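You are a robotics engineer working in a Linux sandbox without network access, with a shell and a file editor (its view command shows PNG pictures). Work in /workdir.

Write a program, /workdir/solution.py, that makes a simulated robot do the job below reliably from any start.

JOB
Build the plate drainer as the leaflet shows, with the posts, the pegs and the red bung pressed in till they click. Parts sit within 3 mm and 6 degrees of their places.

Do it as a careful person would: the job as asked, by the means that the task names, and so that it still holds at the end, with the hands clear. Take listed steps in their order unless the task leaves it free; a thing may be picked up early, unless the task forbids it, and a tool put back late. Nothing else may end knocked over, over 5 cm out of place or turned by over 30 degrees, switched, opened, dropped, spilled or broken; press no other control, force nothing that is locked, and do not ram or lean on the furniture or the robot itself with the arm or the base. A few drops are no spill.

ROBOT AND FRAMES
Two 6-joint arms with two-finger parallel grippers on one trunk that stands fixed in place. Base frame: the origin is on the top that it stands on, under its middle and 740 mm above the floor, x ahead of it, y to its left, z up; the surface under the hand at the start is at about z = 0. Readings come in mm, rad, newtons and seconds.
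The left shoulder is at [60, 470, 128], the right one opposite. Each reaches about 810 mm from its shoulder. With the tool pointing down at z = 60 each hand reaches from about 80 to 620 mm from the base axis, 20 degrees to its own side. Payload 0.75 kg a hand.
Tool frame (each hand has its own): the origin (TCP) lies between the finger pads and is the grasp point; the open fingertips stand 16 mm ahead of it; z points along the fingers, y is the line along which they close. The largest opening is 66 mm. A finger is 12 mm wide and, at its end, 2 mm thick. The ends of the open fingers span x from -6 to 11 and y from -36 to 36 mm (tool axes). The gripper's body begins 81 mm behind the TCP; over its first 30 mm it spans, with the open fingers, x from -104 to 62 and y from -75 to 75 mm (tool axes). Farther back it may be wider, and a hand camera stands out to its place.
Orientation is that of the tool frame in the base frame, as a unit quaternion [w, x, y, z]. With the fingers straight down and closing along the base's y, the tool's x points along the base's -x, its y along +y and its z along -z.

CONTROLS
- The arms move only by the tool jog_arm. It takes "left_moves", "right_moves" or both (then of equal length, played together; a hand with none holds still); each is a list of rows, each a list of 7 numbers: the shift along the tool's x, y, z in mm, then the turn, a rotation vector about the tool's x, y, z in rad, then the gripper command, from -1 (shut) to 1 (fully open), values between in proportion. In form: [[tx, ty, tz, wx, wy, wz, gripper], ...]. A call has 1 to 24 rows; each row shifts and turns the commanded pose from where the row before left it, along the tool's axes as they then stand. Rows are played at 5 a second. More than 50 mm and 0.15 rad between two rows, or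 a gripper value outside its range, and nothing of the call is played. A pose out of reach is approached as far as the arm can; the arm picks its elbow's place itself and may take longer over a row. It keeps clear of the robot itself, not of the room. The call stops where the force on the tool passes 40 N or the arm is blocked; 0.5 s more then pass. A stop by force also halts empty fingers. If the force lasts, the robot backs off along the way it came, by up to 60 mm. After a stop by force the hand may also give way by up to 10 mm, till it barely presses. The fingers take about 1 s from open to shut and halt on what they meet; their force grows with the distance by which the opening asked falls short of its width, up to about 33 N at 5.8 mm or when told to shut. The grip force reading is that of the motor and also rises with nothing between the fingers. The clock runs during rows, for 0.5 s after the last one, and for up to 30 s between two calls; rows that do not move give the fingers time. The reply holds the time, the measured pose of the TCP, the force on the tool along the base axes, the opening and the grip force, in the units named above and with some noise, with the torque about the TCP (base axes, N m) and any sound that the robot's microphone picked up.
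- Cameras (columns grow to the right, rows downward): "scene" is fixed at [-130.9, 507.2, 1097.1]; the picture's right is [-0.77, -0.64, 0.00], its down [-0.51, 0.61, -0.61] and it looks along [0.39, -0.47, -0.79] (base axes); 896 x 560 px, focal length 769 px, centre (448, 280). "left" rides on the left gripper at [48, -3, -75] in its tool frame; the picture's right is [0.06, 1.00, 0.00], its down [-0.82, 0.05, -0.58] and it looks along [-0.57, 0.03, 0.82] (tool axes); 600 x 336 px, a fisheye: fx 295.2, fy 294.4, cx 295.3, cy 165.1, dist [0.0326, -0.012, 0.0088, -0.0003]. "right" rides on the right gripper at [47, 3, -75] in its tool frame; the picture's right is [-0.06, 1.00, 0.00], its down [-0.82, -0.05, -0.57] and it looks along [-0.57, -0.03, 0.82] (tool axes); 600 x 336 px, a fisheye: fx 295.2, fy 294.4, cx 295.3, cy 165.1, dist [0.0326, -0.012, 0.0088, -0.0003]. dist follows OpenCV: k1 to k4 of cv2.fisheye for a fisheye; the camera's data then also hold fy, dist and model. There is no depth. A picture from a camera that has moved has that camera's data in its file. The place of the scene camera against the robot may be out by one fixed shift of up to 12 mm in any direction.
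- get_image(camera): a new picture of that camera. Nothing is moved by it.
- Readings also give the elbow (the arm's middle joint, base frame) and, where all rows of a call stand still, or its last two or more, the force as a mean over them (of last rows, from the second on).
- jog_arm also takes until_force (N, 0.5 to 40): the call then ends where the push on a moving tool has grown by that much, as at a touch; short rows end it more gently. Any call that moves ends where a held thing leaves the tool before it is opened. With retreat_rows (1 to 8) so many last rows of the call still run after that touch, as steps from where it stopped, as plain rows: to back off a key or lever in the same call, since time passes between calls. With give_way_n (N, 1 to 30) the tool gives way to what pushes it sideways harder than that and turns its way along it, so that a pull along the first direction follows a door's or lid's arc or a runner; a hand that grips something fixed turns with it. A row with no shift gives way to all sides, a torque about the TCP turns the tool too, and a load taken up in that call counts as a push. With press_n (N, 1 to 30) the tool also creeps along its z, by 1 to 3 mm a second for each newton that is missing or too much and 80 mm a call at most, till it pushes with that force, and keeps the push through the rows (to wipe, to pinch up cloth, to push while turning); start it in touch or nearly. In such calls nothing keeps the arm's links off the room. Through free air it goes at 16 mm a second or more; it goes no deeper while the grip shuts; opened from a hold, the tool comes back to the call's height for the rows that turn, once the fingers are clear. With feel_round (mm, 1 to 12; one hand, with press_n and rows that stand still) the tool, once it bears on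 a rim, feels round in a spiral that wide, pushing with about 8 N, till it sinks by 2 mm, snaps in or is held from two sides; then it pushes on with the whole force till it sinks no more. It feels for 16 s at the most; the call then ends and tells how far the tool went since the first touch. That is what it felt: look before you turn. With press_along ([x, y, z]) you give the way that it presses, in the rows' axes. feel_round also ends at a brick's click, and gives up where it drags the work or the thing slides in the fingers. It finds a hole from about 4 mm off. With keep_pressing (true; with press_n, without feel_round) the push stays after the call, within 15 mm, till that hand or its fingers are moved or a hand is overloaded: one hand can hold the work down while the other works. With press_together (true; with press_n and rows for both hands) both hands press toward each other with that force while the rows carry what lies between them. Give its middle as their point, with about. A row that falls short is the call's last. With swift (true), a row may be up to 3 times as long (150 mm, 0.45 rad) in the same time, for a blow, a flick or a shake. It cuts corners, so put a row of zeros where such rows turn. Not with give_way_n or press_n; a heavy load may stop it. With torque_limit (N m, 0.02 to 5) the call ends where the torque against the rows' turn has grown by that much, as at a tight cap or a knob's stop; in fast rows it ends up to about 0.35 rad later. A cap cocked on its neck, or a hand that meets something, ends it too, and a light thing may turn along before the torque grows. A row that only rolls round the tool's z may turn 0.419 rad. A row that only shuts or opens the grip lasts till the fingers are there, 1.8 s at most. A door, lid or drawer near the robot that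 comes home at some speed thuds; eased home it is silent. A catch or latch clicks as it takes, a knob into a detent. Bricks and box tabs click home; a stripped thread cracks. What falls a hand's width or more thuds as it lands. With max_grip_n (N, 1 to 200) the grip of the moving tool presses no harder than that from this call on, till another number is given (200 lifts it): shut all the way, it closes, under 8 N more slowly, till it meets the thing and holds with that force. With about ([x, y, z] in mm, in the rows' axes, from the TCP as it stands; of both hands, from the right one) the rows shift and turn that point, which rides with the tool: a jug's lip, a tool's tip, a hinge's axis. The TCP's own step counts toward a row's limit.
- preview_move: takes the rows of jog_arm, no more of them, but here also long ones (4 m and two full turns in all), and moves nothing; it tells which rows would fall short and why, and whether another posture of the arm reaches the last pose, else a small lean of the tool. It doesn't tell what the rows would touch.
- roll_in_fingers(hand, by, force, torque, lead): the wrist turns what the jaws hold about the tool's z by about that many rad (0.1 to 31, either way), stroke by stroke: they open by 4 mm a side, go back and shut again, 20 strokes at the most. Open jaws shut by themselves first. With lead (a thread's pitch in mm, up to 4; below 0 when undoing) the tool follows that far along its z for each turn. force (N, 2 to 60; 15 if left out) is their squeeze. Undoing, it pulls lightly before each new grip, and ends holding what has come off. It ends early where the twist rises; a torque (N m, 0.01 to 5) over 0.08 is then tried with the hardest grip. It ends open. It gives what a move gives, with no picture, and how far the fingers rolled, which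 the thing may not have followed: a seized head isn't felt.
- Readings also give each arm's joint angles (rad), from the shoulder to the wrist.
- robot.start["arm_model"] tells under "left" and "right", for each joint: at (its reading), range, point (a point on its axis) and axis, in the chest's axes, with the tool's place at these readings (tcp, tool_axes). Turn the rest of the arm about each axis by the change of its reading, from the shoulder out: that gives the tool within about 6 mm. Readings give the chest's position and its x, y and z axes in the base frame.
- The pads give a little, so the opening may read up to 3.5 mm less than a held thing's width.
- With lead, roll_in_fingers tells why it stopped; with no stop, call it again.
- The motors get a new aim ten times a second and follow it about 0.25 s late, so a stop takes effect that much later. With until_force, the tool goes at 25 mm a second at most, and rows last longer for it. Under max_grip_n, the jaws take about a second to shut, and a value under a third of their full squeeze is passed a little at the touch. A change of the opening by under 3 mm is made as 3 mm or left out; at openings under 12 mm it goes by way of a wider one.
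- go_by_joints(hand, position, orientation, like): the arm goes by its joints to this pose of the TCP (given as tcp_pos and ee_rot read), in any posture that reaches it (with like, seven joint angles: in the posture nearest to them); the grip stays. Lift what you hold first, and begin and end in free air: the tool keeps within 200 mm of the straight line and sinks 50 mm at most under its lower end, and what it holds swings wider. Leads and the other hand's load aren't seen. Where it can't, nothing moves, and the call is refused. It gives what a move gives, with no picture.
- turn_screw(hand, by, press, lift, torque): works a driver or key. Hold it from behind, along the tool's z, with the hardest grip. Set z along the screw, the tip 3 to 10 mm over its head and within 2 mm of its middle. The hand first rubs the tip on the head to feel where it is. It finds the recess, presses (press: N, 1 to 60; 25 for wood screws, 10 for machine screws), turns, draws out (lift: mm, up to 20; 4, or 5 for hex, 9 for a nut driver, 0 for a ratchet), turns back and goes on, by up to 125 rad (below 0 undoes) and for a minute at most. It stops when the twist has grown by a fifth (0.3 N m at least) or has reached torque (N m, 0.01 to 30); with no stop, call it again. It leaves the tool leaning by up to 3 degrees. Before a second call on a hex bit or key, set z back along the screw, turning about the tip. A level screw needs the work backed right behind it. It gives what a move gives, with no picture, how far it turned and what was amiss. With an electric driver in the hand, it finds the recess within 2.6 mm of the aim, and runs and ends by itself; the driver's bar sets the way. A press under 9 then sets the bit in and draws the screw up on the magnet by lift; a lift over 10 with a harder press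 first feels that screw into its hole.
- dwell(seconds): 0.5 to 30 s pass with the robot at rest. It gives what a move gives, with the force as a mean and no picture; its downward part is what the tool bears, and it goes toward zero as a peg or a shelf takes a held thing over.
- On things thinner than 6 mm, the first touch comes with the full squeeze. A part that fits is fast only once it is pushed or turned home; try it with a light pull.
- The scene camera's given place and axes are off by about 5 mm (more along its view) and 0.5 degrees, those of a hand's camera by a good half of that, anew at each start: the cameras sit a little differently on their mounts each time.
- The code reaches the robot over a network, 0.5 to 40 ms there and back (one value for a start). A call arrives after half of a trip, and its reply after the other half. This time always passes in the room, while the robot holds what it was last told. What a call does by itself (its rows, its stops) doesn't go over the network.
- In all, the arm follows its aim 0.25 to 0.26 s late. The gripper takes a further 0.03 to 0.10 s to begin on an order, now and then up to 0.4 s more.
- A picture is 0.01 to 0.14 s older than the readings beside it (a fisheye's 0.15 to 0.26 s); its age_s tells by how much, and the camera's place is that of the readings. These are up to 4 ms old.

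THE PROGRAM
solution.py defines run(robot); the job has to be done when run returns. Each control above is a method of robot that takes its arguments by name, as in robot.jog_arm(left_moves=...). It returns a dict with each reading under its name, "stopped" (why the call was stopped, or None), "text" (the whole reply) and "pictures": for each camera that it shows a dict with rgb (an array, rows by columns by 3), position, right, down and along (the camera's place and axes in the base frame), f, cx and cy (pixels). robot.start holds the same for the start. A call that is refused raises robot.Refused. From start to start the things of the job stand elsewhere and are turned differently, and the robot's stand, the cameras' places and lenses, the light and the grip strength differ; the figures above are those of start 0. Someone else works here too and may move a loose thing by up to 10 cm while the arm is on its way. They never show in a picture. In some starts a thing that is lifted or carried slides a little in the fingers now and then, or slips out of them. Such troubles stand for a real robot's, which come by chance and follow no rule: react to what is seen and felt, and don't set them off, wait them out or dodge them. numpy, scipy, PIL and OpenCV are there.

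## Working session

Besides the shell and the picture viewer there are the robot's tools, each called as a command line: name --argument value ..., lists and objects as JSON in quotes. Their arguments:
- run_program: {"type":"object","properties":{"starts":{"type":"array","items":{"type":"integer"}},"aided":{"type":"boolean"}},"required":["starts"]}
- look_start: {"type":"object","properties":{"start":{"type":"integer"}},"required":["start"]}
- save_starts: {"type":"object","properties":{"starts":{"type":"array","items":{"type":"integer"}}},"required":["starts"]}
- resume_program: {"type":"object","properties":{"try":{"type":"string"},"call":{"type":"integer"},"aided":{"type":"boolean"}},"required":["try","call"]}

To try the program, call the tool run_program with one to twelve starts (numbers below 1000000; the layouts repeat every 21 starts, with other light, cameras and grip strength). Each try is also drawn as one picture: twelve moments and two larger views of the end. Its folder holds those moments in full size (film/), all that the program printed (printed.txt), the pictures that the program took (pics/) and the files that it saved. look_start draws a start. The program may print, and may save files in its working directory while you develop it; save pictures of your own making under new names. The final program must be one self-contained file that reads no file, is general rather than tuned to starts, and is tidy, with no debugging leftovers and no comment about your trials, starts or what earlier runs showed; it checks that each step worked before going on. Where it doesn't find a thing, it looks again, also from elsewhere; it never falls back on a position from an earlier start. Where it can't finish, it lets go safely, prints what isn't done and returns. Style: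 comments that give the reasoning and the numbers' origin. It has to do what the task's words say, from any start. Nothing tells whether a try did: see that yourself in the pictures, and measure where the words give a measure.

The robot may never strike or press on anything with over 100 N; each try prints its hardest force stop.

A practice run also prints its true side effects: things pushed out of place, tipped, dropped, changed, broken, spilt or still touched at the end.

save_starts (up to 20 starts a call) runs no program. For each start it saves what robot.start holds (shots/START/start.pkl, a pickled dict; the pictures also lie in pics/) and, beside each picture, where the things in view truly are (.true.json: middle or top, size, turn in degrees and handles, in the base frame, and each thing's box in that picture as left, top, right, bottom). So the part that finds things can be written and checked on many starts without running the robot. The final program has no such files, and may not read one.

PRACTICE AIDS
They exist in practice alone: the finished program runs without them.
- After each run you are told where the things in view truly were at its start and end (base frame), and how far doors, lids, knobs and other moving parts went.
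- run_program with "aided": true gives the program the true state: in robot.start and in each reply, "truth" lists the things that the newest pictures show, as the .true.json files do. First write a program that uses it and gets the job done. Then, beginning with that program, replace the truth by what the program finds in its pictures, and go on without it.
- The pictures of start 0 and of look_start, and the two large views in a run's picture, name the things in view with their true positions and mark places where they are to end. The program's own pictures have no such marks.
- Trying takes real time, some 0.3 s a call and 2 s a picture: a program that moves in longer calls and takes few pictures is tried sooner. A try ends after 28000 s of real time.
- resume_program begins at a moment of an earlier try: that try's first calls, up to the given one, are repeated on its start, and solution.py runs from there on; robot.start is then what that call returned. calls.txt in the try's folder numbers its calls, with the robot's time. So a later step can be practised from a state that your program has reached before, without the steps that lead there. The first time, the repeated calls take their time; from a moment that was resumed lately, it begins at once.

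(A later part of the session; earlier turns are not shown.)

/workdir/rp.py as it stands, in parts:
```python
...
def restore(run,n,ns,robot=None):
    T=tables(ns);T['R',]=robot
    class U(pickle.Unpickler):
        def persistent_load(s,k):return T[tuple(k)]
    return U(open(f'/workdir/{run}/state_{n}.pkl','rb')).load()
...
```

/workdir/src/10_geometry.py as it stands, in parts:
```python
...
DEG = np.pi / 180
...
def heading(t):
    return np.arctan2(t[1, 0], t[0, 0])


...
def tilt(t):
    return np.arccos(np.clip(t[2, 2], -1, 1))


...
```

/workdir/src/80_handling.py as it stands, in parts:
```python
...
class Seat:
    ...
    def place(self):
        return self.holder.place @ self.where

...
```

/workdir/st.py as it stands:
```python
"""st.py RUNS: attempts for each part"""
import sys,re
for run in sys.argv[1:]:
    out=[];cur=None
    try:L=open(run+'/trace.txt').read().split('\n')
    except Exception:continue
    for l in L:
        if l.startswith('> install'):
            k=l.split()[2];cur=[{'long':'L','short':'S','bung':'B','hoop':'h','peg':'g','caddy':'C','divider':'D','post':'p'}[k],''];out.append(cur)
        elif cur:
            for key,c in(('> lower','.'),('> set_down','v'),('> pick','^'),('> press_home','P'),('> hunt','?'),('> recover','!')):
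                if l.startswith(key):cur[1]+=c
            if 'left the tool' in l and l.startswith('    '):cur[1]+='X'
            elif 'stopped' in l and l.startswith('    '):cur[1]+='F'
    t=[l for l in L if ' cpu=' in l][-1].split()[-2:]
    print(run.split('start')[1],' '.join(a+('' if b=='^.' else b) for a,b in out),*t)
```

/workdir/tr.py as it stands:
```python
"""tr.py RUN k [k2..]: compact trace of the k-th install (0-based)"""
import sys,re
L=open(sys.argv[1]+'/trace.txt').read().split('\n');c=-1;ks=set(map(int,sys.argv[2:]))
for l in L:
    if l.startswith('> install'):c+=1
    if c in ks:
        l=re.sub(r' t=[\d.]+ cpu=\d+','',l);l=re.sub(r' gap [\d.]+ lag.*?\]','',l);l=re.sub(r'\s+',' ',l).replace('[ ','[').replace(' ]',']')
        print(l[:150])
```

```bash
cd /workdir; python3 st.py runs/019*; for s in 4 6 10; do echo == $s; python3 tr.py runs/019_start$s 0 | cut -c1-130 | head -50; done
```

```text
1 B^!?^v?^v?^v!?^v?! C^!?^. p p p p L^!?^. L!!!!!!!! S^!?^v^. S^!?^v^. t=1059.2 cpu=229
10 B^!?! C^!?! p p p p L^!?^. L S^!?^. S^v^!?! t=815.6 cpu=154
3 B^!?!!!!!!! C^!?! p p p p L^!?^. L S^!?^v^. S^!?^v^. t=898.7 cpu=179
4 B^!?! C^!?^. p p p p L^!?^. L^v^!?^.. S^!?^. S^v^!?^. t=887.5 cpu=133
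6 B^!?! C^!?! p p p p L^!?^. L S^!?^. S^v^!?^. t=857.8 cpu=143
8 B^!?^^. C^!?^. p p p p L^!?^. L S^!?^v^. S^!?!!!!!!! t=802.8 cpu=132
== 4
> install bung #61
> pick right bung grasp[0] #61
> reach_for right bung grasp[0] #62
 [64] r bung n=54 s=0.71 [1.5 -2.3 0.] [0.2 -0.6 0.3] 
< reach_for [-0.25 -0.27 0.04 0. 0.01 -0.]
DROP bung [162.6 51.05 52.35]
> recover #75
> hunt bung #78
heaps [80, 82, 84, 86] 0
> rummage bung #87
< rummage False
> find bung #87
< find False
heaps [88, 90, 92, 94] 16
> rummage bung #95
 [88] l bung n=52 s=0.36 [-7.6 -1.3 3.1] [-7.9 38.3 -0.9] REJECTED
 [90] l bung n=64 s=0.44 [-10.3 -2.4 -4.9] [-7.7 38.2 -1.] REJECTED
 [92] l bung n=62 s=0.46 [-6.3 -1.7 2.7] [-8. 38.4 -1.1] REJECTED
 [94] l bung n=67 s=0.56 [-11. 0.7 18.3] [-7.2 37.8 -0.9] 
 [88] l bung n=51 s=0.40 [11.5 -7. -3.8] [-25.6 -29.5 -0.5] REJECTED
 [90] l bung n=64 s=0.40 [12.4 -6. -5.6] [-26.2 -30.2 -0.9] REJECTED
 [92] l bung n=64 s=0.45 [9.9 -4.8 2.4] [-25.5 -29.9 -0.7] REJECTED
 [94] l bung n=68 s=0.56 [10.6 -9.5 14.] [-25.2 -29.1 -0.5] 
 [88] l bung n=53 s=0.37 [-14.4 2.1 -1.2] [2. 38.2 -0.6] REJECTED
 [90] l bung n=64 s=0.41 [-15.8 1.4 -7.] [2.1 38.3 -0.7] REJECTED
 [92] l bung n=65 s=0.45 [-12.5 1.2 2.7] [1.8 38.4 -0.8] REJECTED
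 [94] l bung n=67 s=0.55 [-17.4 3.3 17.2] [2.2 37.5 -0.5] 
< rummage False
> find bung #95
< find False
! hunt test: gave up
> recover #105
! install test: gave up
SKIP Traceback (most recent call last):
 File "solution.py", line 2582, in _build
 try:B.install(S[i])
 ~~~~~~~~~^^^^^^
 File "solution.py", line 2544, in g
 r=f(B,*a,**k)
 File "solution.py", line 2443, in install
 part, turn = self.fetch(self.at_hand(seat), seat)
 ~~~~~~~~~~^^^^^^^^^^^^^^^^^^^^^^^^^^
 File "solution.py", line 2247, in fetch
 self.hunt(lost)
 ~~~~~~~~~^^^^^^
 File "solution.py", line 2590, in _hunt2
 B.looks=0;_hunt(B,t);note('FOUND',t.kind.name,moved(t.place,t.kind.shape.middle),'z axis',t.place[:3,2],'x axis',t.place[:3,0])
 ~~~~~^^^^^
 File "solution.py", line 2544, in g
 r=f(B,*a,**k)
== 6
> install bung #61
> pick right bung grasp[0] #61
> reach_for right bung grasp[0] #62
 [64] r bung n=54 s=0.62 [-0.4 -1.5 0.2] [-0.2 0.2 -5.] 
< reach_for [-0.79 -0.21 0.33 0.01 -0. 0.]
DROP bung [176.6 40.32 82.29]
> recover #76
> hunt bung #79
heaps [81, 83, 85, 87] 16
> rummage bung #88
 [81] l bung n=68 s=0.58 [-9.3 3.5 15.9] [32.8 39.4 2.1] 
 [83] l bung n=68 s=0.42 [-11. 1.9 19.3] [32.3 39.9 2.2] REJECTED
 [85] l bung n=64 s=0.67 [-7.7 3.3 18.5] [31.8 40. 1.6] 
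 [87] l bung n=65 s=0.53 [-7.6 3. 16.7] [30.7 40.7 2.2] 
< rummage True
> confirm bung #88
 [91] r bung n=62 s=0.36 [3.1 -0.5 -2.2] [0.8 -0.6 0.3] REJECTED
 [93] r bung n=68 s=0.27 [0.1 -0.6 0.7] [-0.1 -0.7 0.2] REJECTED
 [95] r bung n=62 s=0.32 [3. -0.7 -2.2] [0. -1.6 -1.3] REJECTED
< confirm False
heaps [98, 100, 102, 104] 16
> rummage bung #105
 [98] l bung n=64 s=0.50 [4.5 1.6 -3.9] [13.8 -39.1 0.1] REJECTED
 [100] l bung n=64 s=0.55 [4.9 1.7 -0.] [13.7 -39.3 0.4] 
 [102] l bung n=64 s=0.50 [4.3 0.7 -2.9] [13.4 -39.1 0.3] REJECTED
 [104] l bung n=66 s=0.55 [4.7 0.4 -2.1] [13.4 -39.1 0.3] 
< rummage True
> confirm bung #105
 [107] r bung n=67 s=0.44 [-1. -2.8 0.8] [0.2 -2.3 -0.5] REJECTED
 [109] r bung n=52 s=0.45 [1.3 2.8 0.2] [0.6 -3.6 0.9] REJECTED
 [111] r bung n=52 s=0.39 [-0.8 -0.4 -0.8] [0. -2.2 0.3] REJECTED
< confirm False
! hunt test: gave up
> recover #120
! install test: gave up
SKIP Traceback (most recent call last):
 File "solution.py", line 2582, in _build
 try:B.install(S[i])
 ~~~~~~~~~^^^^^^
 File "solution.py", line 2544, in g
 r=f(B,*a,**k)
 File "solution.py", line 2443, in install
 part, turn = self.fetch(self.at_hand(seat), seat)
 ~~~~~~~~~~^^^^^^^^^^^^^^^^^^^^^^^^^^
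 File "solution.py", line 2247, in fetch
 self.hunt(lost)
 ~~~~~~~~~^^^^^^
 File "solution.py", line 2590, in _hunt2
 B.looks=0;_hunt(B,t);note('FOUND',t.kind.name,moved(t.place,t.kind.shape.middle),'z axis',t.place[:3,2],'x axis',t.place[:3,0])
 ~~~~~^^^^^
== 10
> install bung #64
> pick left bung grasp[1] #64
> reach_for left bung grasp[1] #65
 [67] l bung n=52 s=0.72 [-0.9 1.6 -0.5] [0.3 0.3 0.1] 
< reach_for [0.51 -0.36 0.48 0. 0. 0.]
DROP bung [572.01 258.33 61.07]
> recover #79
> hunt bung #82
heaps [84, 86, 88, 90] 16
> rummage bung #91
 [84] l bung n=62 s=0.40 [9.9 -1.7 0.] [-10.7 -35.6 2.1] REJECTED
 [86] l bung n=65 s=0.39 [-0.3 -6.8 15.3] [-11.8 -35.5 1.8] REJECTED
 [88] l bung n=57 s=0.35 [-1. -5.1 24.4] [-11.9 -35. 1.8] REJECTED
 [90] l bung n=22 s=0.42 [0.1 -6. 7.3] [-11.8 -34.8 2.] REJECTED
 [84] l bung n=63 s=0.45 [-0. 2.3 6.2] [7.5 -9.8 1.] REJECTED
 [86] l bung n=66 s=0.45 [-2.7 6.5 10.] [7.6 -9.9 0.9] REJECTED
 [88] l bung n=56 s=0.26 [-0.1 2. 5.5] [7.8 -10.1 1.2] REJECTED
 [90] l bung n=23 s=0.27 [1.1 1.1 3.8] [7.9 -10. 1.2] REJECTED
 [84] l bung n=60 s=0.46 [-0.7 -1. 14.3] [-36.9 2. -1.7] REJECTED
 [86] l bung n=64 s=0.40 [0.4 -2.4 18.5] [-36.9 2. -1.7] REJECTED
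 [88] l bung n=58 s=0.30 [4. -1.4 23.2] [-37. 2.6 -1.7] REJECTED
 [90] l bung n=24 s=0.28 [-1.7 -1.9 7.3] [-36.7 2.4 -1.7] REJECTED
< rummage False
> find bung #91
< find False
heaps [92, 94, 96, 98] 16
> rummage bung #99
 [92] l bung n=20 s=0.51 [2.6 -0.1 17.1] [4. -35.3 -0.1] 
 [94] l bung n=43 s=0.54 [3.8 -2.2 14.] [3.3 -35.6 0.] 
 [96] l bung n=52 s=0.39 [2.3 -2.1 14.2] [3.9 -35.4 0.1] REJECTED
 [98] l bung n=63 s=0.38 [3.9 -1.8 13.] [4.1 -36.1 0.] REJECTED
< rummage True
> confirm bung #99
 [100] l bung n=64 s=0.23 [1.6 1.5 2.9] [0.7 -0.8 -0.5] REJECTED
 [102] l bung n=62 s=0.40 [3.6 4.7 0.4] [6.4 -6. -0.8] REJECTED
 [104] l bung n=62 s=0.39 [3.6 2. 3.] [-1.6 -2. -0.1] REJECTED
< confirm False
! hunt test: gave up
> recover #113
! install test: gave up
SKIP Traceback (most recent call last):
 File "solution.py", line 2582, in _build
 try:B.install(S[i])
 ~~~~~~~~~^^^^^^
 File "solution.py", line 2544, in g
 r=f(B,*a,**k)
 File "solution.py", line 2443, in install
 part, turn = self.fetch(self.at_hand(seat), seat)
 ~~~~~~~~~~^^^^^^^^^^^^^^^^^^^^^^^^^^
 File "solution.py", line 2247, in fetch
```

```bash
cd /workdir; python3 ov.py w=450 d=0 runs/019_start4 80 82 84 86 88 90 92 94 runs/019_start6 81 83 85 87 runs/019_start10 84 86 88 90
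```

```text
(no output)
```

View /workdir/v/a.png

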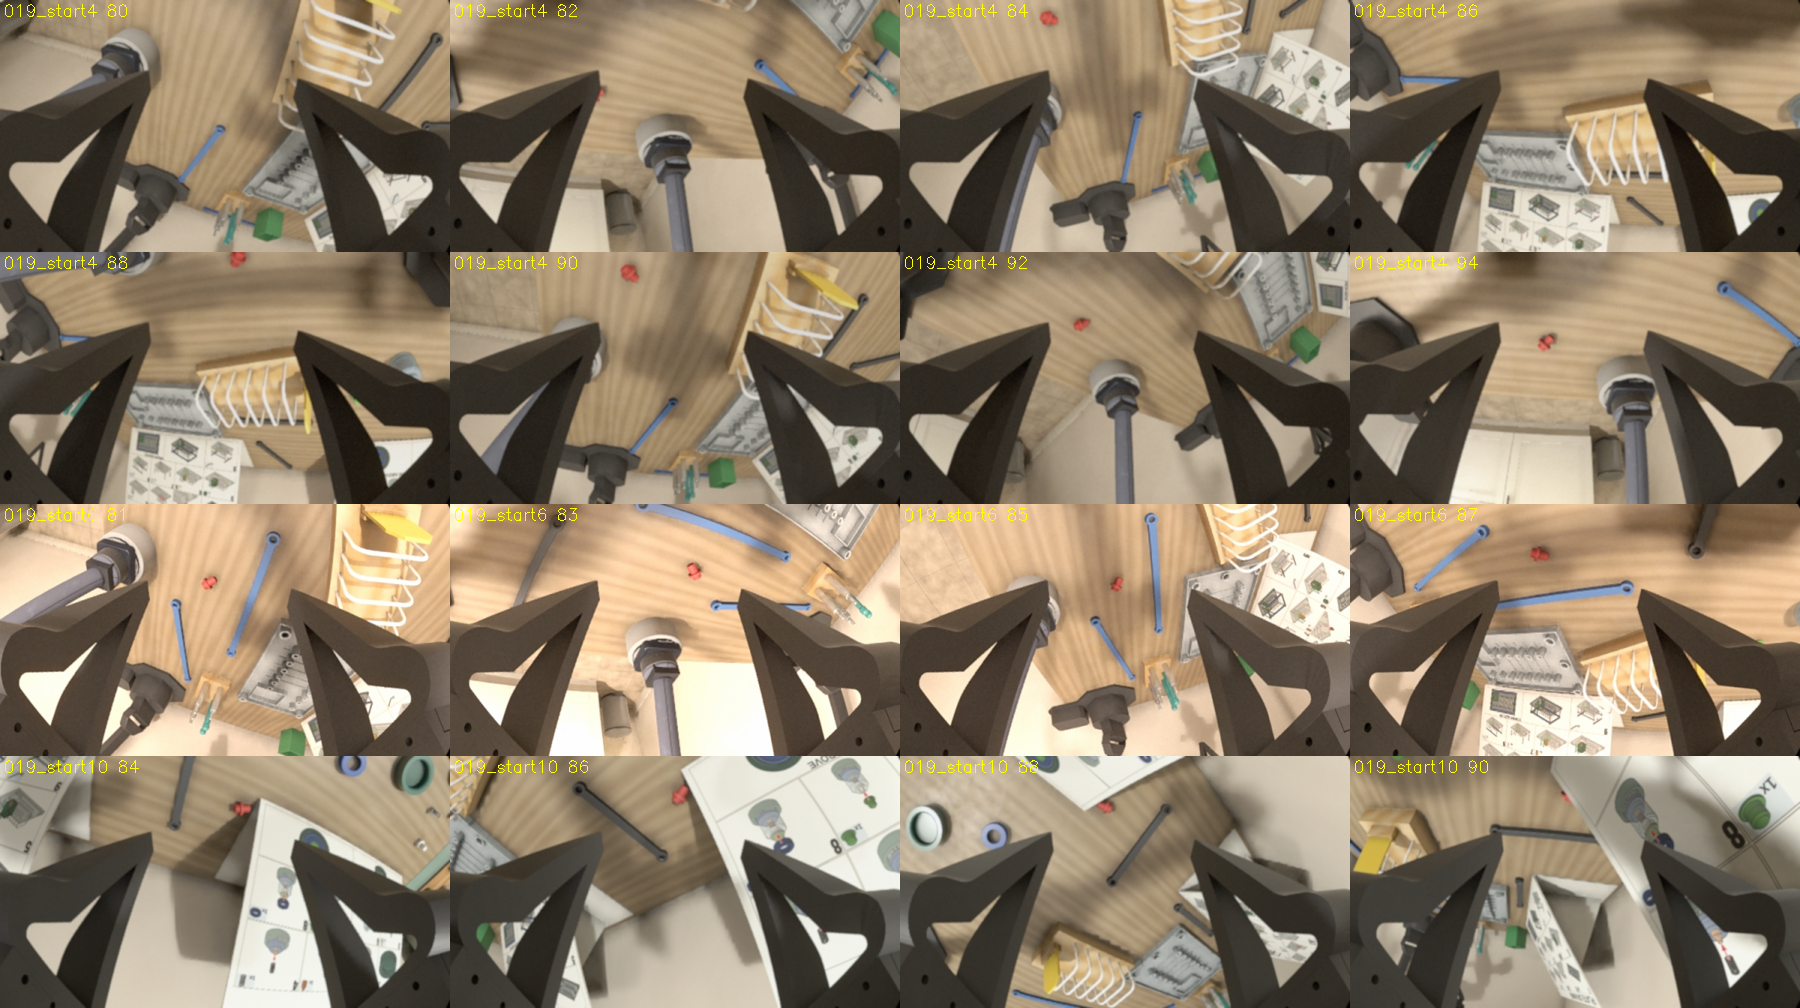

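```bash
cd /workdir; grep -n "room" runs/019_start1/trace.txt | head -12; python3 tr.py runs/019_start1 7 | head -20; for s in 3 6 10; do echo == $s; python3 tr.py runs/019_start$s 1 | cut -c1-130 | grep -v "^ File\|^ *[~^]\|^ [a-zA-Z]" | head -42; done
```

```text
11:   [5] r room n=98 s=0.15 [ 1.2  0.5 -0.1] [ 0.   0.  -0.1] REJECTED
12:   [7] r room n=83 s=0.16 [6.8 4.2 0.1] [ 0.  -0.   0.3] REJECTED
13:   [9] r room n=79 s=0.22 [ 1.6  2.7 -0.2] [0.  0.  0.3] REJECTED
14:   [11] r room n=22 s=0.02 [-0.5 -0.1 -0.1] [0.  0.  0.1] REJECTED
15:   [16] l room n=56 s=0.43 [6.  2.6 0.6] [-0. -0.  0.] 
16:   [18] l room n=47 s=0.53 [ 3.   6.  -0.9] [0.  0.1 0.6] 
17:   [20] l room n=26 s=0.62 [-1.9  1.  -4.1] [0.1 0.1 0.1] 
18:   [22] l room n=106 s=0.32 [ 2.4 -1.   0.7] [-0.  -0.   0.1] 
> install long rail #527
> recover #527
> recover #527
> recover #527
> recover #527
> recover #527
> recover #527
> recover #527
> recover #527
! install the long rail is out of reach
SKIP Traceback (most recent call last):
 File "solution.py", line 2582, in _build
 try:B.install(S[i])
 ~~~~~~~~~^^^^^^
 File "solution.py", line 2544, in g
 r=f(B,*a,**k)
 File "solution.py", line 2443, in install
 part, turn = self.fetch(self.at_hand(seat), seat)
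 ~~~~~~~~~~^^^^^^^^^^^^^^^^^^^^^^^^^^
 File "solution.py", line 2248, in fetch
== 3
> install caddy #116
> pick right caddy grasp[0] #116
> reach_for right caddy grasp[0] #116
 [118] r caddy n=169 s=0.84 [0.6 -0.9 0.2] [0.1 0.1 -0.3] 
< reach_for [-0.42 -0.27 -0.67 -0. 0. -0.]
DROP caddy [457.9 -469.38 46.64]
> recover #129
> hunt caddy #132
heaps [133, 135, 137, 139] 16
> rummage caddy #140
 [133] r caddy n=155 s=0.42 [32.2 1. -5.6] [-7.3 -29.7 -2.2] REJECTED
 [135] r caddy n=93 s=0.31 [32.7 0.9 -4.6] [-7.5 -29.5 -2.2] REJECTED
 [137] r caddy n=74 s=0.44 [27.5 0.7 -3.] [-7.6 -29.2 -2.5] REJECTED
 [139] r caddy n=101 s=0.31 [29.2 0.3 -3.9] [-7.7 -29.4 -2.5] REJECTED
 [133] r caddy n=155 s=0.35 [20.4 -5.8 -1.3] [-7. -24.5 -8.] REJECTED
 [135] r caddy n=94 s=0.30 [22. -7.1 -2.6] [-6.9 -24.5 -8.] REJECTED
 [137] r caddy n=68 s=0.30 [21.2 -6.8 -2.2] [-6.9 -24.4 -8.] REJECTED
 [139] r caddy n=96 s=0.28 [22.8 -6.6 -3.1] [-6.9 -24.6 -8.] REJECTED
 [133] r caddy n=155 s=0.35 [15. -9.9 -7.] [-17.8 -13.9 -4.1] REJECTED
 [135] r caddy n=99 s=0.31 [14.6 -10.9 -7.3] [-17.6 -14.3 -3.9] REJECTED
 [137] r caddy n=67 s=0.31 [16.7 -11.9 -8.8] [-17.7 -13.7 -4.2] REJECTED
 [139] r caddy n=97 s=0.27 [16.8 -10.9 -8.8] [-17.7 -14.2 -4.1] REJECTED
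< rummage False
> find caddy #140
< find False
heaps [141, 143, 145, 147] 16
> rummage caddy #148
 [141] r caddy n=32 s=0.13 [-12.3 6.8 -8.] [-1.7 -15.3 2.3] REJECTED
 [143] r caddy n=68 s=0.57 [-13.5 6.6 -7.2] [-1.7 -15.4 2.3] 
 [145] r caddy n=58 s=0.29 [-12.8 6.9 -8.] [-1.6 -15.2 2.3] REJECTED
 [141] r caddy n=25 s=0.02 [2.9 2.3 -3.7] [-2.3 -5.6 -9.6] REJECTED
 [143] r caddy n=75 s=0.51 [3.2 2.2 -4.3] [-2.5 -5.7 -9.6] 
 [145] r caddy n=62 s=0.24 [2.9 2.6 -4.] [-2.2 -5.6 -9.6] REJECTED
 [141] r caddy n=40 s=0.17 [9.2 13.3 0.3] [5.3 -19. 12.] REJECTED
 [143] r caddy n=36 s=0.68 [9.6 13.6 -0.1] [5.3 -19. 12.1] 
 [145] r caddy n=119 s=0.28 [9.4 13.8 -0.9] [5.2 -19.2 12.] REJECTED
< rummage False
> find caddy #148
 [141] r caddy n=95 s=0.16 [0.7 -0.2 0.] [-0. 0.1 -0.] REJECTED
 [145] r caddy n=214 s=0.20 [1.6 -1.2 -1.] [-0.1 -0. -0.2] REJECTED
 [147] r caddy n=32 s=0.11 [0.6 0. -0.2] [-0. 0.1 -0.] REJECTED
< find True
== 6
> install caddy #121
> pick right caddy grasp[0] #121
> reach_for right caddy grasp[0] #121
 [123] r caddy n=164 s=0.87 [0.2 0.2 -0.1] [-0.3 0. 0.4] 
< reach_for [0.3 0.86 -0.1 0. 0. -0.]
DROP caddy [559.57 -479.88 72.1]
> recover #135
> hunt caddy #136
heaps [138, 140, 142, 144] 16
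> rummage caddy #145
 [138] r caddy n=115 s=0.36 [-10. 1.2 -5.1] [-0.9 16.3 2.1] REJECTED
 [140] r caddy n=155 s=0.35 [-9.2 0.1 -1.9] [-1.7 16.2 2.2] REJECTED
 [142] r caddy n=92 s=0.40 [-9.2 0. -3.4] [-2.2 16.6 2.1] REJECTED
 [144] r caddy n=115 s=0.32 [-9.7 1.2 -5.6] [-3. 16.3 2.3] REJECTED
 [138] r caddy n=115 s=0.38 [-0.7 -14.4 -9.1] [-11.6 -2.7 4.1] REJECTED
 [140] r caddy n=155 s=0.30 [-0.3 -13.7 -9.2] [-12.3 -3.2 3.9] REJECTED
 [142] r caddy n=48 s=0.41 [-0.8 -13.8 -8.4] [-11.9 -2.8 4.1] REJECTED
 [144] r caddy n=115 s=0.22 [-0.5 -14.1 -9.5] [-12. -2.7 4.1] REJECTED
 [138] r caddy n=116 s=0.29 [-3.2 -11.2 2.7] [-17.3 8.7 -1.5] REJECTED
 [140] r caddy n=125 s=0.37 [-3.5 -11.1 0.7] [-17.2 8.6 -1.5] REJECTED
 [142] r caddy n=85 s=0.19 [-2.8 -11.6 -0.5] [-17.3 8.9 -1.6] REJECTED
 [144] r caddy n=86 s=0.37 [-2.5 -12.4 -2.6] [-17.4 8.7 -1.5] REJECTED
< rummage False
> find caddy #145
< find False
heaps [146, 148, 150, 152] 16
> rummage caddy #153
 [146] r caddy n=62 s=0.46 [-3.2 12.2 -0.8] [1.5 4.2 -7.1] REJECTED
 [148] r caddy n=119 s=0.36 [-2.8 11.1 0.3] [1.1 4.2 -7.2] REJECTED
 [150] r caddy n=62 s=0.27 [-2.8 11. 1.3] [1.2 4.1 -7.1] REJECTED
 [152] r caddy n=62 s=0.32 [-3. 11.5 0.7] [1.4 4.2 -7.1] REJECTED
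 [146] r caddy n=75 s=0.30 [-4.5 7.3 -7.2] [11.9 -5.2 -2.9] REJECTED
 [148] r caddy n=115 s=0.35 [-2.5 5.2 -6.] [11.3 -6. -2.8] REJECTED
 [150] r caddy n=155 s=0.26 [-4.8 7.2 -14.7] [11.8 -5.4 -3.] REJECTED
 [152] r caddy n=115 s=0.50 [-4.6 5.8 -4.4] [11. -5.5 -2.9] REJECTED
 [146] r caddy n=132 s=0.27 [-2.9 2.1 -3.4] [3.7 5.1 3.7] REJECTED
 [148] r caddy n=115 s=0.43 [-4.3 4.7 -7.3] [4.6 5.1 3.7] REJECTED
 [150] r caddy n=155 s=0.27 [-2.6 3.6 -3.2] [3. 4.9 3.3] REJECTED
 [152] r caddy n=155 s=0.37 [-2.9 2.6 -3.6] [4.8 5.2 4.] REJECTED
< rummage False
> find caddy #153
< find False
== 10
> install caddy #114
> pick right caddy grasp[0] #114
> reach_for right caddy grasp[0] #114
 [116] r caddy n=193 s=0.83 [-0.2 0.2 -0.1] [-0. 0.1 -0.1] 
< reach_for [-0.18 -0.45 -0.94 -0. -0. -0.]
DROP caddy [504.39 -461.28 80.64]
> recover #127
> hunt caddy #128
heaps [130, 132, 134, 136] 16
> rummage caddy #137
 [130] r caddy n=62 s=0.37 [4.5 -1.1 -13.4] [4.5 -0. -2.8] REJECTED
 [132] r caddy n=94 s=0.31 [5. -1.5 -13.6] [4.3 -0.1 -2.7] REJECTED
 [134] r caddy n=115 s=0.31 [1.9 -1.3 -13.5] [3.8 0.4 -3.1] REJECTED
 [136] r caddy n=119 s=0.41 [4. -1.8 -12.2] [4.8 -0.3 -2.7] REJECTED
 [130] r caddy n=119 s=0.35 [-1.3 -7.6 -3.5] [-7.6 -0.6 -0.4] REJECTED
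 [132] r caddy n=98 s=0.29 [-1.7 -6.8 -3.3] [-7.8 -1.1 -0.5] REJECTED
 [134] r caddy n=115 s=0.38 [-3.1 -7.2 -2.6] [-7.6 -0.6 -0.3] REJECTED
 [136] r caddy n=119 s=0.31 [-2.3 -7.8 -3.1] [-7.7 -1.1 -0.4] REJECTED
 [130] r caddy n=119 s=0.34 [-4.8 -0.3 -3.5] [3.6 2.6 -1.6] REJECTED
 [132] r caddy n=98 s=0.30 [-5. 0.5 -3.6] [3.4 2.1 -1.8] REJECTED
 [134] r caddy n=115 s=0.38 [-6.4 -0.2 -2.8] [3.7 2.6 -1.4] REJECTED
 [136] r caddy n=119 s=0.31 [-5.6 -0.7 -3.] [3.5 2.1 -1.7] REJECTED
< rummage False
> find caddy #137
< find False
heaps [138, 140, 142, 144] 16
> rummage caddy #145
 [138] r caddy n=155 s=0.29 [3. 2.4 -12.4] [4.7 -1.9 3.] REJECTED
 [140] r caddy n=119 s=0.23 [1.5 4. -12.2] [4.4 -3. 2.6] REJECTED
 [142] r caddy n=85 s=0.33 [3.1 5.9 -15.] [3.7 -2.6 2.8] REJECTED
 [144] r caddy n=51 s=0.28 [2.6 3.8 -11.4] [4.3 -2.3 2.8] REJECTED
 [138] r caddy n=155 s=0.27 [5.3 -2.2 -8.8] [-3.3 -2. 8.7] REJECTED
 [140] r caddy n=119 s=0.30 [4.4 -2.5 -7.4] [-2.9 -3.3 8.4] REJECTED
 [142] r caddy n=82 s=0.26 [6.7 -1.9 -6.7] [-2.9 -2.9 8.4] REJECTED
 [144] r caddy n=51 s=0.26 [5.7 -2.4 -5.7] [-3.1 -2.6 8.4] REJECTED
 [138] r caddy n=119 s=0.31 [8.6 17.7 -9.9] [9.9 -4.2 2.4] REJECTED
 [140] r caddy n=119 s=0.21 [7.7 16.3 -7.6] [9.5 -4.1 2.6] REJECTED
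 [142] r caddy n=46 s=0.23 [8.6 14.6 -3.8] [9.2 -3.8 2.6] REJECTED
 [144] r caddy n=101 s=0.28 [8.1 16.1 -6.7] [9.4 -3.5 2.5] REJECTED
< rummage False
> find caddy #145
< find False
```

```bash
cd /workdir; cat rp.py; cat dv.py | head -60; cat src/20_shape.py
```

```text
"""rp.py RUN n1 n2 ... : replays a run's own program on its recorded replies; saves the builder just before call n."""
import pickle,sys,os,io,cv2,numpy as np
def tables(ns):
    K={v.name:v for v in ns.values() if isinstance(v,ns['Kind'])}
    T={('K',n):k for n,k in K.items()}
    for n,k in K.items():
        for f in('grasps','offers','presses'):
            for i,g in enumerate(getattr(k,f)):T['G',n,f,i]=g
    for n,v in ns.items():
        if isinstance(v,type) and v.__module__==ns['Kind'].__module__:T['C',n]=v
    return T
def save(B,ns,path):
    ids={id(v):k for k,v in tables(ns).items()};ids[id(B.left.robot)]=('R',)
    class P(pickle.Pickler):
        def persistent_id(s,o):return ids.get(id(o))
    keep=[a.last_photo for a in B.arms]
    for a in B.arms:a.last_photo=None
    P(open(path,'wb')).dump(B)
    for a,p in zip(B.arms,keep):a.last_photo=p
def restore(run,n,ns,robot=None):
    T=tables(ns);T['R',]=robot
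    class U(pickle.Unpickler):
        def persistent_load(s,k):return T[tuple(k)]
    return U(open(f'/workdir/{run}/state_{n}.pkl','rb')).load()
class Done(BaseException):pass
class Replay:
    class Refused(Exception):pass
    def __init__(s,run,hook=None,at=0):
        s.run=run;s.rec=pickle.load(open(run+'/log.pkl','rb'));s.i=at;s.hook=hook
        s.start=dict(s.rec[0][2]);s.start['pictures']={c:dict(p,rgb=cv2.imread(f'{run}/pics/000_{c}.png')[...,::-1]) for c,p in s.start['pictures'].items()}
    def __getattr__(s,name):
        def f(**k):
            s.i+=1
            if s.hook:s.hook(s.i)
            if s.i>=len(s.rec):raise Done
            n,kk,o=s.rec[s.i]
            if n!=name or set(kk)!=set(k):print('diverged at',s.i);raise Done
            o=dict(o);o['pictures']={c:dict(p,rgb=cv2.imread(f'{s.run}/im/{s.i:04d}_{c}.png')[...,::-1]) for c,p in o['pictures'].items()}
            return o
        return f
if __name__=='__main__':
    run=os.path.abspath(sys.argv[1]);ns={'__name__':'sol'};stops=list(map(int,sys.argv[2:]));exec(open(run+'/solution.py').read(),ns);box=[]
    init=ns['Builder'].__init__
    def init2(B,r):init(B,r);box.append(B)
    ns['Builder'].__init__=init2
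    def hook(i):
        if i in stops:save(box[0],ns,f'{run}/state_{i}.pkl');print('saved',i,flush=True)
        if i>=max(stops):raise Done
    os.makedirs('/tmp/rp%d'%os.getpid());os.chdir('/tmp/rp%d'%os.getpid())
    ns['Rec'].__getattr__=lambda s,n:(lambda **k:(lambda o:(s.log.append((n,k,s._strip(o))),o)[1])(getattr(s._r,n)(**k)))
    ns['snap']=lambda *a:None
    try:ns['run'](Replay(run,hook))
    except Done:pass
"""Offline helpers."""
import glob,json,pickle,time,sys
for _f in sorted(glob.glob('/workdir/src/*.py')): exec(compile(open(_f).read(),_f,'exec'))
np.set_printoptions(suppress=True,linewidth=200,precision=2)
def loadpic(png):
    c=json.load(open(png[:-4]+'.json'));c['rgb']=cv2.imread(png)[...,::-1];return c
def campose(c): return pose(c['position'],Rotation.from_matrix(np.array([c['right'],c['down'],c['along']]).T).as_matrix())
def toolpose(o,side):
    q=o[side+'_ee_rot'];return pose(o[side+'_tcp_pos'],Rotation.from_quat([*q[1:],q[0]]).as_matrix())
def runpics(run):
    log=pickle.load(open(run+'/log.pkl','rb'));last=log[0][2];out=[]
    for i,(n,k,o) in enumerate(log):
        if 'left_tcp_pos' in o:last=o
        if n=='get_image':
            c=dict(o['pictures'][k['camera']]);c['rgb']=cv2.imread(f"{run}/im/{i:04d}_{k['camera']}.png")[...,::-1]
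            out.append((i,k['camera'],c,last))
    return out
def overlay(ph,items,s=3,crop=None,gamma=0.8,mask=True):
    im=cv2.resize((255*(np.clip(ph.rgb,0,255)/255)**gamma).astype(np.uint8),None,fx=s,fy=s,interpolation=cv2.INTER_CUBIC)[...,::-1].copy()
    if mask:
        cs,_=cv2.findContours(cv2.resize(ph.clear,None,fx=s,fy=s,interpolation=cv2.INTER_NEAREST),cv2.RETR_LIST,cv2.CHAIN_APPROX_SIMPLE);cv2.drawContours(im,cs,-1,(255,0,255),1)
    for it in items:
        sh,pl=it[:2];oth=[x[:2] for x in items if x is not it]
        p,px,n,c=ph.edges(sh,pl,oth)
        oe=np.ones(len(p))
        for a,b,w in zip(px,n,oe):
            a=(a+0.5)*s-0.5;t=b[::-1]*(1,-1)*max(1,s*0.7)
            cv2.line(im,tuple(((a-t)*16).astype(int)),tuple(((a+t)*16).astype(int)),(0,255,0) if w>0.3 else (0,0,255),1,cv2.LINE_AA,4)
    if crop:im=im[int(crop[1]*s):int(crop[3]*s),int(crop[0]*s):int(crop[2]*s)]
    return im
def tile(ims,out,cols=2):
    h=max(i.shape[0] for i in ims);w=max(i.shape[1] for i in ims);M=np.zeros((h*((len(ims)+cols-1)//cols),w*min(cols,len(ims)),3),np.uint8)
    for k,i in enumerate(ims):M[k//cols*h:k//cols*h+i.shape[0],k%cols*w:k%cols*w+i.shape[1]]=i
    cv2.imwrite('/workdir/v/'+out+'.png',M)
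def triang(obs):
    A=np.zeros((3,3));b=np.zeros(3)
    for o,d in obs:
        M=np.eye(3)-np.outer(d,d);A+=M;b+=M@o
    return np.linalg.solve(A,b)
def bundle(build,par,views,free,doubt,iters=4,reach=3.0,shared=False,psig=2.0,verbose=True):
    """views: list of dict(ph,place,guess,others,arg). Refines model parameters and poses together."""
    par=dict(par);hold=np.linalg.inv(doubt);nf=len(free)
    for it in range(iters):
        nv=1 if shared else len(views);H=np.zeros((nf+6*nv,)*2);g=np.zeros(nf+6*nv);sup=[];res=[]
        cache={}
        for k,v in enumerate(views):
            arg=v.get('arg',())
            if arg not in cache:cache[arg]=(build(par,*arg),[build({**par,n:par[n]+1e-3},*arg) for n in free])
            sh,shs=cache[arg];ph=v['ph'];pl=v['place'];eye=inverse(pl)[:3,3]
            p,px,n,c,num=ph.edges(sh,pl,v.get('others',()))
            if len(p)<6:continue
            rows=np.einsum('ni,nij->nj',n,ph.slopes(pl,p));J=np.zeros((len(p),len(g)))
            for j,s2 in enumerate(shs):
                if len(s2.samples)!=len(sh.samples):continue
                p2,_,_,_,n2=s2.facing(eye);full=np.full((len(sh.samples),3),np.nan);full[n2]=p2
                J[:,j]=np.nan_to_num(dots(rows[:,:3],(full[num]-p)/1e-3))
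            o=nf+(0 if shared else 6*k);J[:,o:o+6]=rows
            wh,cl=ph.crossings(px,n,c,reach);w=cl*np.exp(-0.5*(wh/(reach*0.45))**2);b=np.arange(len(p)),w.argmax(1);w=w[b];r=wh[b]
            H+=(J.T*w)@J;g+=J.T@(w*r);sup.append(w.mean());res.append(np.sqrt((w*r*r).sum()/w.sum()))
            oe=np.full(len(sh.samples),np.nan);oe[num]=w;v['on']=oe
# ---------------------------------------------------------------------------------------------
# Shapes: the edges of a thing that a camera can follow, and the solids that hide other edges.
# ---------------------------------------------------------------------------------------------

# A cue weighs red, green and blue so that the thing comes out higher than what lies behind it.
ANY, BRIGHT, DARK, BLUISH, REDDISH, GREENISH, TEALISH, YELLOWISH = range(8)
CUES = unit([(0, 0, 0), (1, 1, 1), (-1, -1, -1), (-1, 0, 1), (2, -1.5, -0.5), (-1.4, 2, -0.6), (-2, 1, 1),
             (0.7, 1.3, -2)])


class Shape:
    """Sample points on the edges of a rigid thing, in its own frame.

    A sharp edge has a tangent and the normals of its two faces. The outline of a round bar is
    kept as a point on the axis with a signed radius, since it moves with the viewpoint.
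    """

    def __init__(self):
        self.samples = np.zeros((0, 14))    # point, tangent, two normals, radius, cue
        self.bars = np.zeros((0, 7))        # solid cylinders: two ends, radius
        self.boxes = np.zeros((0, 6))       # solid boxes: lowest and highest corner

    def add(self, points, tangent, face_a, face_b, radius, cue):
        rows = np.zeros((len(points), 14))
        rows[:, :3], rows[:, 3:6] = points, unit(tangent)
        rows[:, 6:9], rows[:, 9:12] = unit(face_a), unit(face_b)
        rows[:, 12], rows[:, 13] = radius, cue
        self.samples = np.vstack([self.samples, rows])

    @staticmethod
    def between(a, b, step):
        a, b = np.asarray(a, float), np.asarray(b, float)
        count = max(1, int(round(np.linalg.norm(b - a) / step)))
        return a + np.outer((np.arange(count) + 0.5) / count, b - a), b - a

    def line(self, a, b, face_a, face_b, cue, step=5.0):
        self.add(*self.between(a, b, step), face_a, face_b, 0, cue)

    def outline(self, a, b, radius, cue, step=4.0):
        for sign in (1, -1):
            self.add(*self.between(a, b, step), Z, Z, sign * radius, cue)

    def ring(self, centre, radius, face_a, face_b, cue, count=16, keep=None):
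        """A level circle; the faces' normals are given as (outward, upward)."""
        angles = (np.arange(count) + 0.5) * 2 * np.pi / count
        out = np.c_[np.cos(angles), np.sin(angles), np.zeros(count)]
        if keep is not None:
            out = out[keep(out)]
        self.add(np.asarray(centre) + radius * out, np.cross(Z, out), face_a[0] * out + face_a[1] * Z,
                 face_b[0] * out + face_b[1] * Z, 0, cue)

    def frame(self, half_x, half_y, z, face, sign, cue, centre=(0, 0), step=5.0):
        """A level rectangle between a face with normal `face` and walls that look out or in."""
        middle = np.r_[centre, z]
        for out, along, far, long in ((X, Y, half_x, half_y), (Y, X, half_y, half_x)):
            for side in (1, -1):
                at = middle + side * far * out
                self.line(at - (long - 1) * along, at + (long - 1) * along, face, sign * side * out, cue, step)

    def upright_edges(self, half_x, half_y, low, high, cue, centre=(0, 0)):
        for a in (1, -1):
            for b in (1, -1):
                foot = np.r_[centre, 0] + (a * half_x, b * half_y, 0)
                self.line(foot + low * Z, foot + high * Z, a * X, b * Y, cue)

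    def box(self, half_x, half_y, low, high, cue, centre=(0, 0), step=5.0):
        self.frame(half_x, half_y, high, Z, 1, cue, centre, step)
        self.frame(half_x, half_y, low, -Z, 1, cue, centre, step)
        self.upright_edges(half_x, half_y, low + 1, high - 1, cue, centre)
        self.solid_box(np.r_[centre, low] - (half_x, half_y, 0), np.r_[centre, high] + (half_x, half_y, 0))

    def drum(self, radius, low, high, cue, ends=(1, 1), step=4.0):
        """An upright cylinder; `ends` tells whether its lower and upper rims are free edges."""
        self.outline((low + 0.5) * Z, (high - 0.5) * Z, radius, cue, step)
        for z, way, free in ((low, -1, ends[0]), (high, 1, ends[1])):
            if free:
                self.ring(z * Z, radius, (0, way), (1, 0), cue, 20 if radius > 5 else 12)
        self.solid_bar(low * Z, high * Z, radius)

    def solid_bar(self, a, b, radius):
        self.bars = np.vstack([self.bars, np.r_[a, b, radius]])

    def solid_box(self, low, high):
        self.boxes = np.vstack([self.boxes, np.r_[low, high]])

    def solid_walls(self, half_x, half_y, thick, top, centre=(0, 0)):
        x, y = centre
        for side in (1, -1):
            xs = sorted((x + side * half_x, x + side * (half_x - thick)))
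            ys = sorted((y + side * half_y, y + side * (half_y - thick)))
            self.solid_box((xs[0], y - half_y, 0), (xs[1], y + half_y, top))
            self.solid_box((x - half_x, ys[0], 0), (x + half_x, ys[1], top))

    def plus(self, other, place):
        """This shape with another one added, which may be turned by right angles only."""
        samples, bars, result = other.samples.copy(), other.bars.copy(), Shape()
        samples[:, :3] = moved(place, samples[:, :3])
        for i in (3, 6, 9):
            samples[:, i:i + 3] = samples[:, i:i + 3] @ place[:3, :3].T
        bars[:, :3], bars[:, 3:6] = moved(place, bars[:, :3]), moved(place, bars[:, 3:6])
        corners = np.sort(moved(place, other.boxes.reshape(-1, 2, 3)), axis=1)
        result.samples, result.bars = np.vstack([self.samples, samples]), np.vstack([self.bars, bars])
        result.boxes = np.vstack([self.boxes, corners.reshape(-1, 6)])
        return result

    @cached_property
    def bounds(self):
        """The lowest and the highest corner of a box round the solids."""
        ends, radii = self.bars[:, :6].reshape(-1, 3), np.repeat(self.bars[:, 6:], 2, 0) * (1, 1, 0)
        corners = np.vstack([self.boxes.reshape(-1, 3), ends - radii, ends + radii])
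        return np.array([corners.min(0), corners.max(0)])

    @cached_property
    def middle(self):
        return self.bounds.mean(0)

    @cached_property
    def radius(self):
        return np.linalg.norm(self.bounds[1] - self.middle)

    @cached_property
    def balls(self):
        """Balls (x, y, z, radius) along the edges, about 8 mm apart, to stand for a carried thing."""
        balls = np.c_[self.samples[:, :3], abs(self.samples[:, 12]) + 1e-3]
        balls = balls[np.argsort(-balls[:, 3])]
        return balls[np.unique(np.round(balls[:, :3] / 8), axis=0, return_index=True)[1]]

    def gap(self, balls, enough):
        """The least distance from some balls to the solids; anything over `enough` is as good."""
        outside = np.maximum(np.maximum(self.bounds[0] - balls[:, :3], balls[:, :3] - self.bounds[1]), 0)
        balls = balls[np.sqrt(dots(outside, outside)) - balls[:, 3] < enough]
        if not len(balls):
            return enough
        centres = balls[:, None, :3]
        outside = np.maximum(np.maximum(self.boxes[:, :3] - centres, centres - self.boxes[:, 3:]), 0)
        axis, off = self.bars[:, 3:6] - self.bars[:, :3], centres - (self.bars[:, 3:6] + self.bars[:, :3]) / 2
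        along = dots(off, unit(axis))
        beside = np.sqrt(np.maximum(dots(off, off) - along ** 2, 0)) - self.bars[:, 6]
        beyond = abs(along) - np.linalg.norm(axis, axis=1) / 2
        gaps = np.hstack([np.sqrt(dots(outside, outside)), np.hypot(np.maximum(beside, 0), np.maximum(beyond, 0))])
        return min(enough, (gaps - balls[:, 3:]).min())

    def facing(self, eye):
        """The edges turned to an eye: points, tangents, a way to the side the cue favours, and cues."""
        point, tangent, face_a, face_b = (self.samples[:, i:i + 3].copy() for i in (0, 3, 6, 9))
        radius, cue = self.samples[:, 12], self.samples[:, 13].astype(int)
        sight = unit(eye - point)
        to_a, to_b = dots(face_a, sight), dots(face_b, sight)
        side = -(face_a + face_b)
        keep = np.maximum(to_a, to_b) > 0.12
        # Where both faces show, the one that looks upward is the brighter: the light is overhead.
        crease = np.minimum(to_a, to_b) > 0.05
        rise = face_a[:, 2] - face_b[:, 2]
        side[crease] = (np.sign(rise + 1e-6)[:, None] * (face_a - face_b))[crease]
        round_ = radius != 0
        cue = np.where(crease & ~round_, np.where(abs(rise) > 0.4, BRIGHT, ANY), cue)
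        across = np.cross(tangent, sight)
        out = unit(across) * np.sign(radius)[:, None]
        point += out * abs(radius)[:, None]
        side[round_] = -out[round_]
        keep = np.where(round_, True, keep) & (np.linalg.norm(across, axis=1) > 0.07)
        return point[keep], tangent[keep], side[keep], cue[keep]

    def hides(self, eye, points, grow, slack):
        """Which points lie more than `slack` behind one of the solids, grown by `grow`."""
        length = np.linalg.norm(points - eye, axis=1)[:, None]
        ray = (points - eye) / length
        hidden = np.zeros(len(points), bool)
        with np.errstate(divide="ignore", invalid="ignore"):
            if len(self.boxes):
                a = (self.boxes[:, :3] - grow - eye) / ray[:, None]
                b = (self.boxes[:, 3:] + grow - eye) / ray[:, None]
                enter, leave = np.minimum(a, b).max(2), np.maximum(a, b).min(2)
                hidden |= ((enter < leave) & (leave > 0) & (enter < length - slack)).any(1)
            if len(self.bars):
                axis = self.bars[:, 3:6] - self.bars[:, :3]
                long = np.linalg.norm(axis, axis=1)
                axis, start = axis / long[:, None], eye - self.bars[:, :3]
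                climb, height = ray @ axis.T, dots(start, axis)
                square, mixed = 1 - climb ** 2, ray @ start.T - climb * height
                rest = dots(start, start) - height ** 2 - (self.bars[:, 6] + grow) ** 2
                root = np.sqrt(mixed ** 2 - square * rest)
                a, b = (-grow - height) / climb, (long + grow - height) / climb
                enter = np.maximum((-mixed - root) / square, np.minimum(a, b))
                leave = np.minimum((-mixed + root) / square, np.maximum(a, b))
                hidden |= ((enter < leave) & (leave > 0) & (enter < length - slack)).any(1)
        return hidden
```

```bash
cd /workdir; python3 rp.py runs/019_start1 527 2>&1 | tail -3; cat > t23.py <<'EOF'
from dv import *
import rp,dv
B=rp.restore('runs/019_start1',527,vars(dv),None)
for t in B.things:print(t.kind.name,t.place[:3,3],round(heading(t.place)/DEG,1),t.lost,round(tilt(t.place)/DEG,1))
EOF
python3 t23.py; for r in runs/*start22 runs/*start43 runs/*start64 runs/*start85; do echo $r; python3 st.py $r; done
```

```text
SKIP long rail Trouble('the long rail is out of reach')
saved 527
real 183 rss 308 cpu 199
trunk [0. 0. 0.] 0.0 False 0.0
base [ 409.04 -221.38    0.  ] -89.2 False 0.0
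room [ 747.19 -631.77    0.  ] -0.2 False 0.0
leaflet [543.14 468.19   0.  ] 0.3 False 0.0
leaflet [ 548.41 -226.81    0.  ] 0.3 False 0.0
stand [377.93  62.56   0.  ] -109.7 False 0.0
hoop [352.67  -8.06   4.  ] -109.7 False 0.0
hoop [362.78  20.18   4.  ] -109.7 False 0.0
hoop [372.88  48.43   4.  ] -109.7 False 0.0
hoop [382.98  76.68   4.  ] -109.7 False 0.0
hoop [393.09 104.93   4.  ] -109.7 False 0.0
hoop [403.19 133.18   4.  ] -109.7 False 0.0
divider [413.29 161.42  32.  ] -109.7 False 0.0
block [ 249.24 -476.85    0.  ] -56.9 False 0.0
peg [ 265.99 -465.93    5.  ] -56.9 False 0.0
peg [ 290.57 -503.63    5.  ] -56.9 False 0.0
post [491.06 -86.16  10.  ] 45.8 False 0.0
post [323.08 -88.63  10.  ] 30.8 False 0.0
post [ 327.02 -356.6    10.  ] 45.8 False 0.0
post [ 495.   -354.13   10.  ] 15.8 False 0.0
caddy [ 378.64 -311.75    8.17] -89.1 False 0.5
bung [178.37  88.86  17.2 ] -127.7 True 139.1
long rail [ 493.43 -220.18   98.17] -89.0 False 0.1
long rail [ 322.26 -601.95    0.  ] -8.8 False 0.0
short rail [501.86  79.37   0.  ] 92.9 False 0.0
short rail [250.47  49.41   0.  ] 85.0 False 0.0
runs/011_start22
runs/012_start22
runs/011_start43
runs/013_start64
64  t=29.2 cpu=152
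runs/017_start85
85 B h h h h h h g g^.. C D^^. p p p p L L^v^. S S^v^. t=1037.2 cpu=85Traceback (most recent call last):
  File "/workdir/st.py", line 15, in <module>
    t=[l for l in L if ' cpu=' in l][-1].split()[-2:]
      ~~~~~~~~~~~~~~~~~~~~~~~~~~~~~~^^^^
IndexError: list index out of range
Traceback (most recent call last):
  File "/workdir/st.py", line 15, in <module>
    t=[l for l in L if ' cpu=' in l][-1].split()[-2:]
      ~~~~~~~~~~~~~~~~~~~~~~~~~~~~~~^^^^
IndexError: list index out of range
Traceback (most recent call last):
  File "/workdir/st.py", line 15, in <module>
    t=[l for l in L if ' cpu=' in l][-1].split()[-2:]
      ~~~~~~~~~~~~~~~~~~~~~~~~~~~~~~^^^^
IndexError: list index out of range
```

```bash
cd /workdir; grep -l "left the tool" runs/*/trace.txt runs/*/printed.txt 2>/dev/null; for r in runs/*start56 runs/*start66 runs/*start67 runs/*start86; do echo == $r; grep -n -B8 -A3 "left the tool" $r/trace.txt | cut -c1-220 | head -16; done
```

```text
runs/013_start66/trace.txt
runs/013_start67/trace.txt
runs/015_start76/trace.txt
runs/015_start82/trace.txt
runs/015_start83/trace.txt
runs/017_start86/trace.txt
runs/010_start56/printed.txt
runs/013_start66/printed.txt
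runs/013_start67/printed.txt
runs/015_start76/printed.txt
runs/015_start82/printed.txt
runs/017_start86/printed.txt
== runs/010_start56
== runs/013_start66
981-    764 [-0.6 -0.5 -5.1 -0.1  0.4 -0. ] F [1.7 0.7 5.5] gap 14.5 lag [ 0  4  8  0 -3  5] 
982-< fit True
983-> install long rail #767 t=1395.4 cpu=398
984-> pick right long rail grasp[0]  #767 t=1395.4 cpu=401
985-> reach_for right long rail grasp[0]  #768 t=1403.4 cpu=401
986-   [770] r long rail n=120 s=0.74 [-0.9 -0.3  0.1] [-0.   0.  -0.1] 
987-< reach_for [-0.18  0.02 -0.   -0.    0.   -0.  ]
988-> fit long rail long rail #778 t=1419.8 cpu=404
989:    778 right stopped in row 5 (right hand): the held thing left the tool; the commanded pose is now the measured one
990:!  fit the right arm stopped in row 5 (right hand): the held thing left the tool; the commanded pose is now the measured one
991-> recover #779 t=1424.5 cpu=405
992-> hunt long rail #782 t=1429.3 cpu=405
993-> find long rail  #784 t=1431.1 cpu=405
== runs/013_start67
971-   [749] l short rail n=102 s=0.44 [0.3 0.8 1.8] [-0.2 -0.5 -0.2] REJECTED
972-   [750] r short rail n=156 s=0.60 [ 1.1 -0.3 -0.6] [-0.3  0.   0.3] 
973-< inspect (np.float64(0.5231943804027158), np.float64(-0.34086760881330747), np.float64(0.002501180933087892))
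974-> install short rail #751 t=1401.0 cpu=389
975-> pick left short rail grasp[37]  #751 t=1401.0 cpu=391
976-> reach_for left short rail grasp[37]  #752 t=1412.5 cpu=391
977-   [755] l short rail n=122 s=0.75 [-0.5  0.9 -0.1] [ 0.   0.  -0.2] 
978-< reach_for [-0.84 -1.11 -1.19 -0.   -0.    0.01]
979:    763 left stopped in row 6 (left hand): the held thing left the tool; the commanded pose is now the measured one
980:!  pick the left arm stopped in row 6 (left hand): the held thing left the tool; the commanded pose is now the measured one
981-> recover #764 t=1433.8 cpu=393
982-> hunt short rail #767 t=1438.8 cpu=393
983-> find short rail  #769 t=1440.6 cpu=393
== runs/017_start86
508-    397 [ -0.9  -1.2 -13.9  -0.2   0.4  -0. ] F [5.7 3.  4.9] gap 11.2 lag [ 3 -7 -1 -1  0 -5] 
509-< fit True
510-> install caddy #400 t=501.4 cpu=53
511-> pick right caddy grasp[1]  #400 t=501.4 cpu=54
512-> reach_for right caddy grasp[1]  #401 t=506.6 cpu=54
513-   [403] r caddy n=160 s=0.85 [0.3 0.1 0.9] [-0.1 -0.  -0.3] 
514-< reach_for [ 0.04 -0.2  -0.1   0.   -0.    0.01]
515-> fit caddy caddy  #410 t=520.5 cpu=54
516:    410 right stopped in row 6 (right hand): the held thing left the tool; the commanded pose is now the measured one
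517:!  fit the right arm stopped in row 6 (right hand): the held thing left the tool; the commanded pose is now the measured one
518-> recover #411 t=523.2 cpu=55
519-> hunt caddy #412 t=524.1 cpu=55
520-heaps [413, 415, 417, 419] 16grep: runs/010_start56/trace.txt: No such file or directory
```

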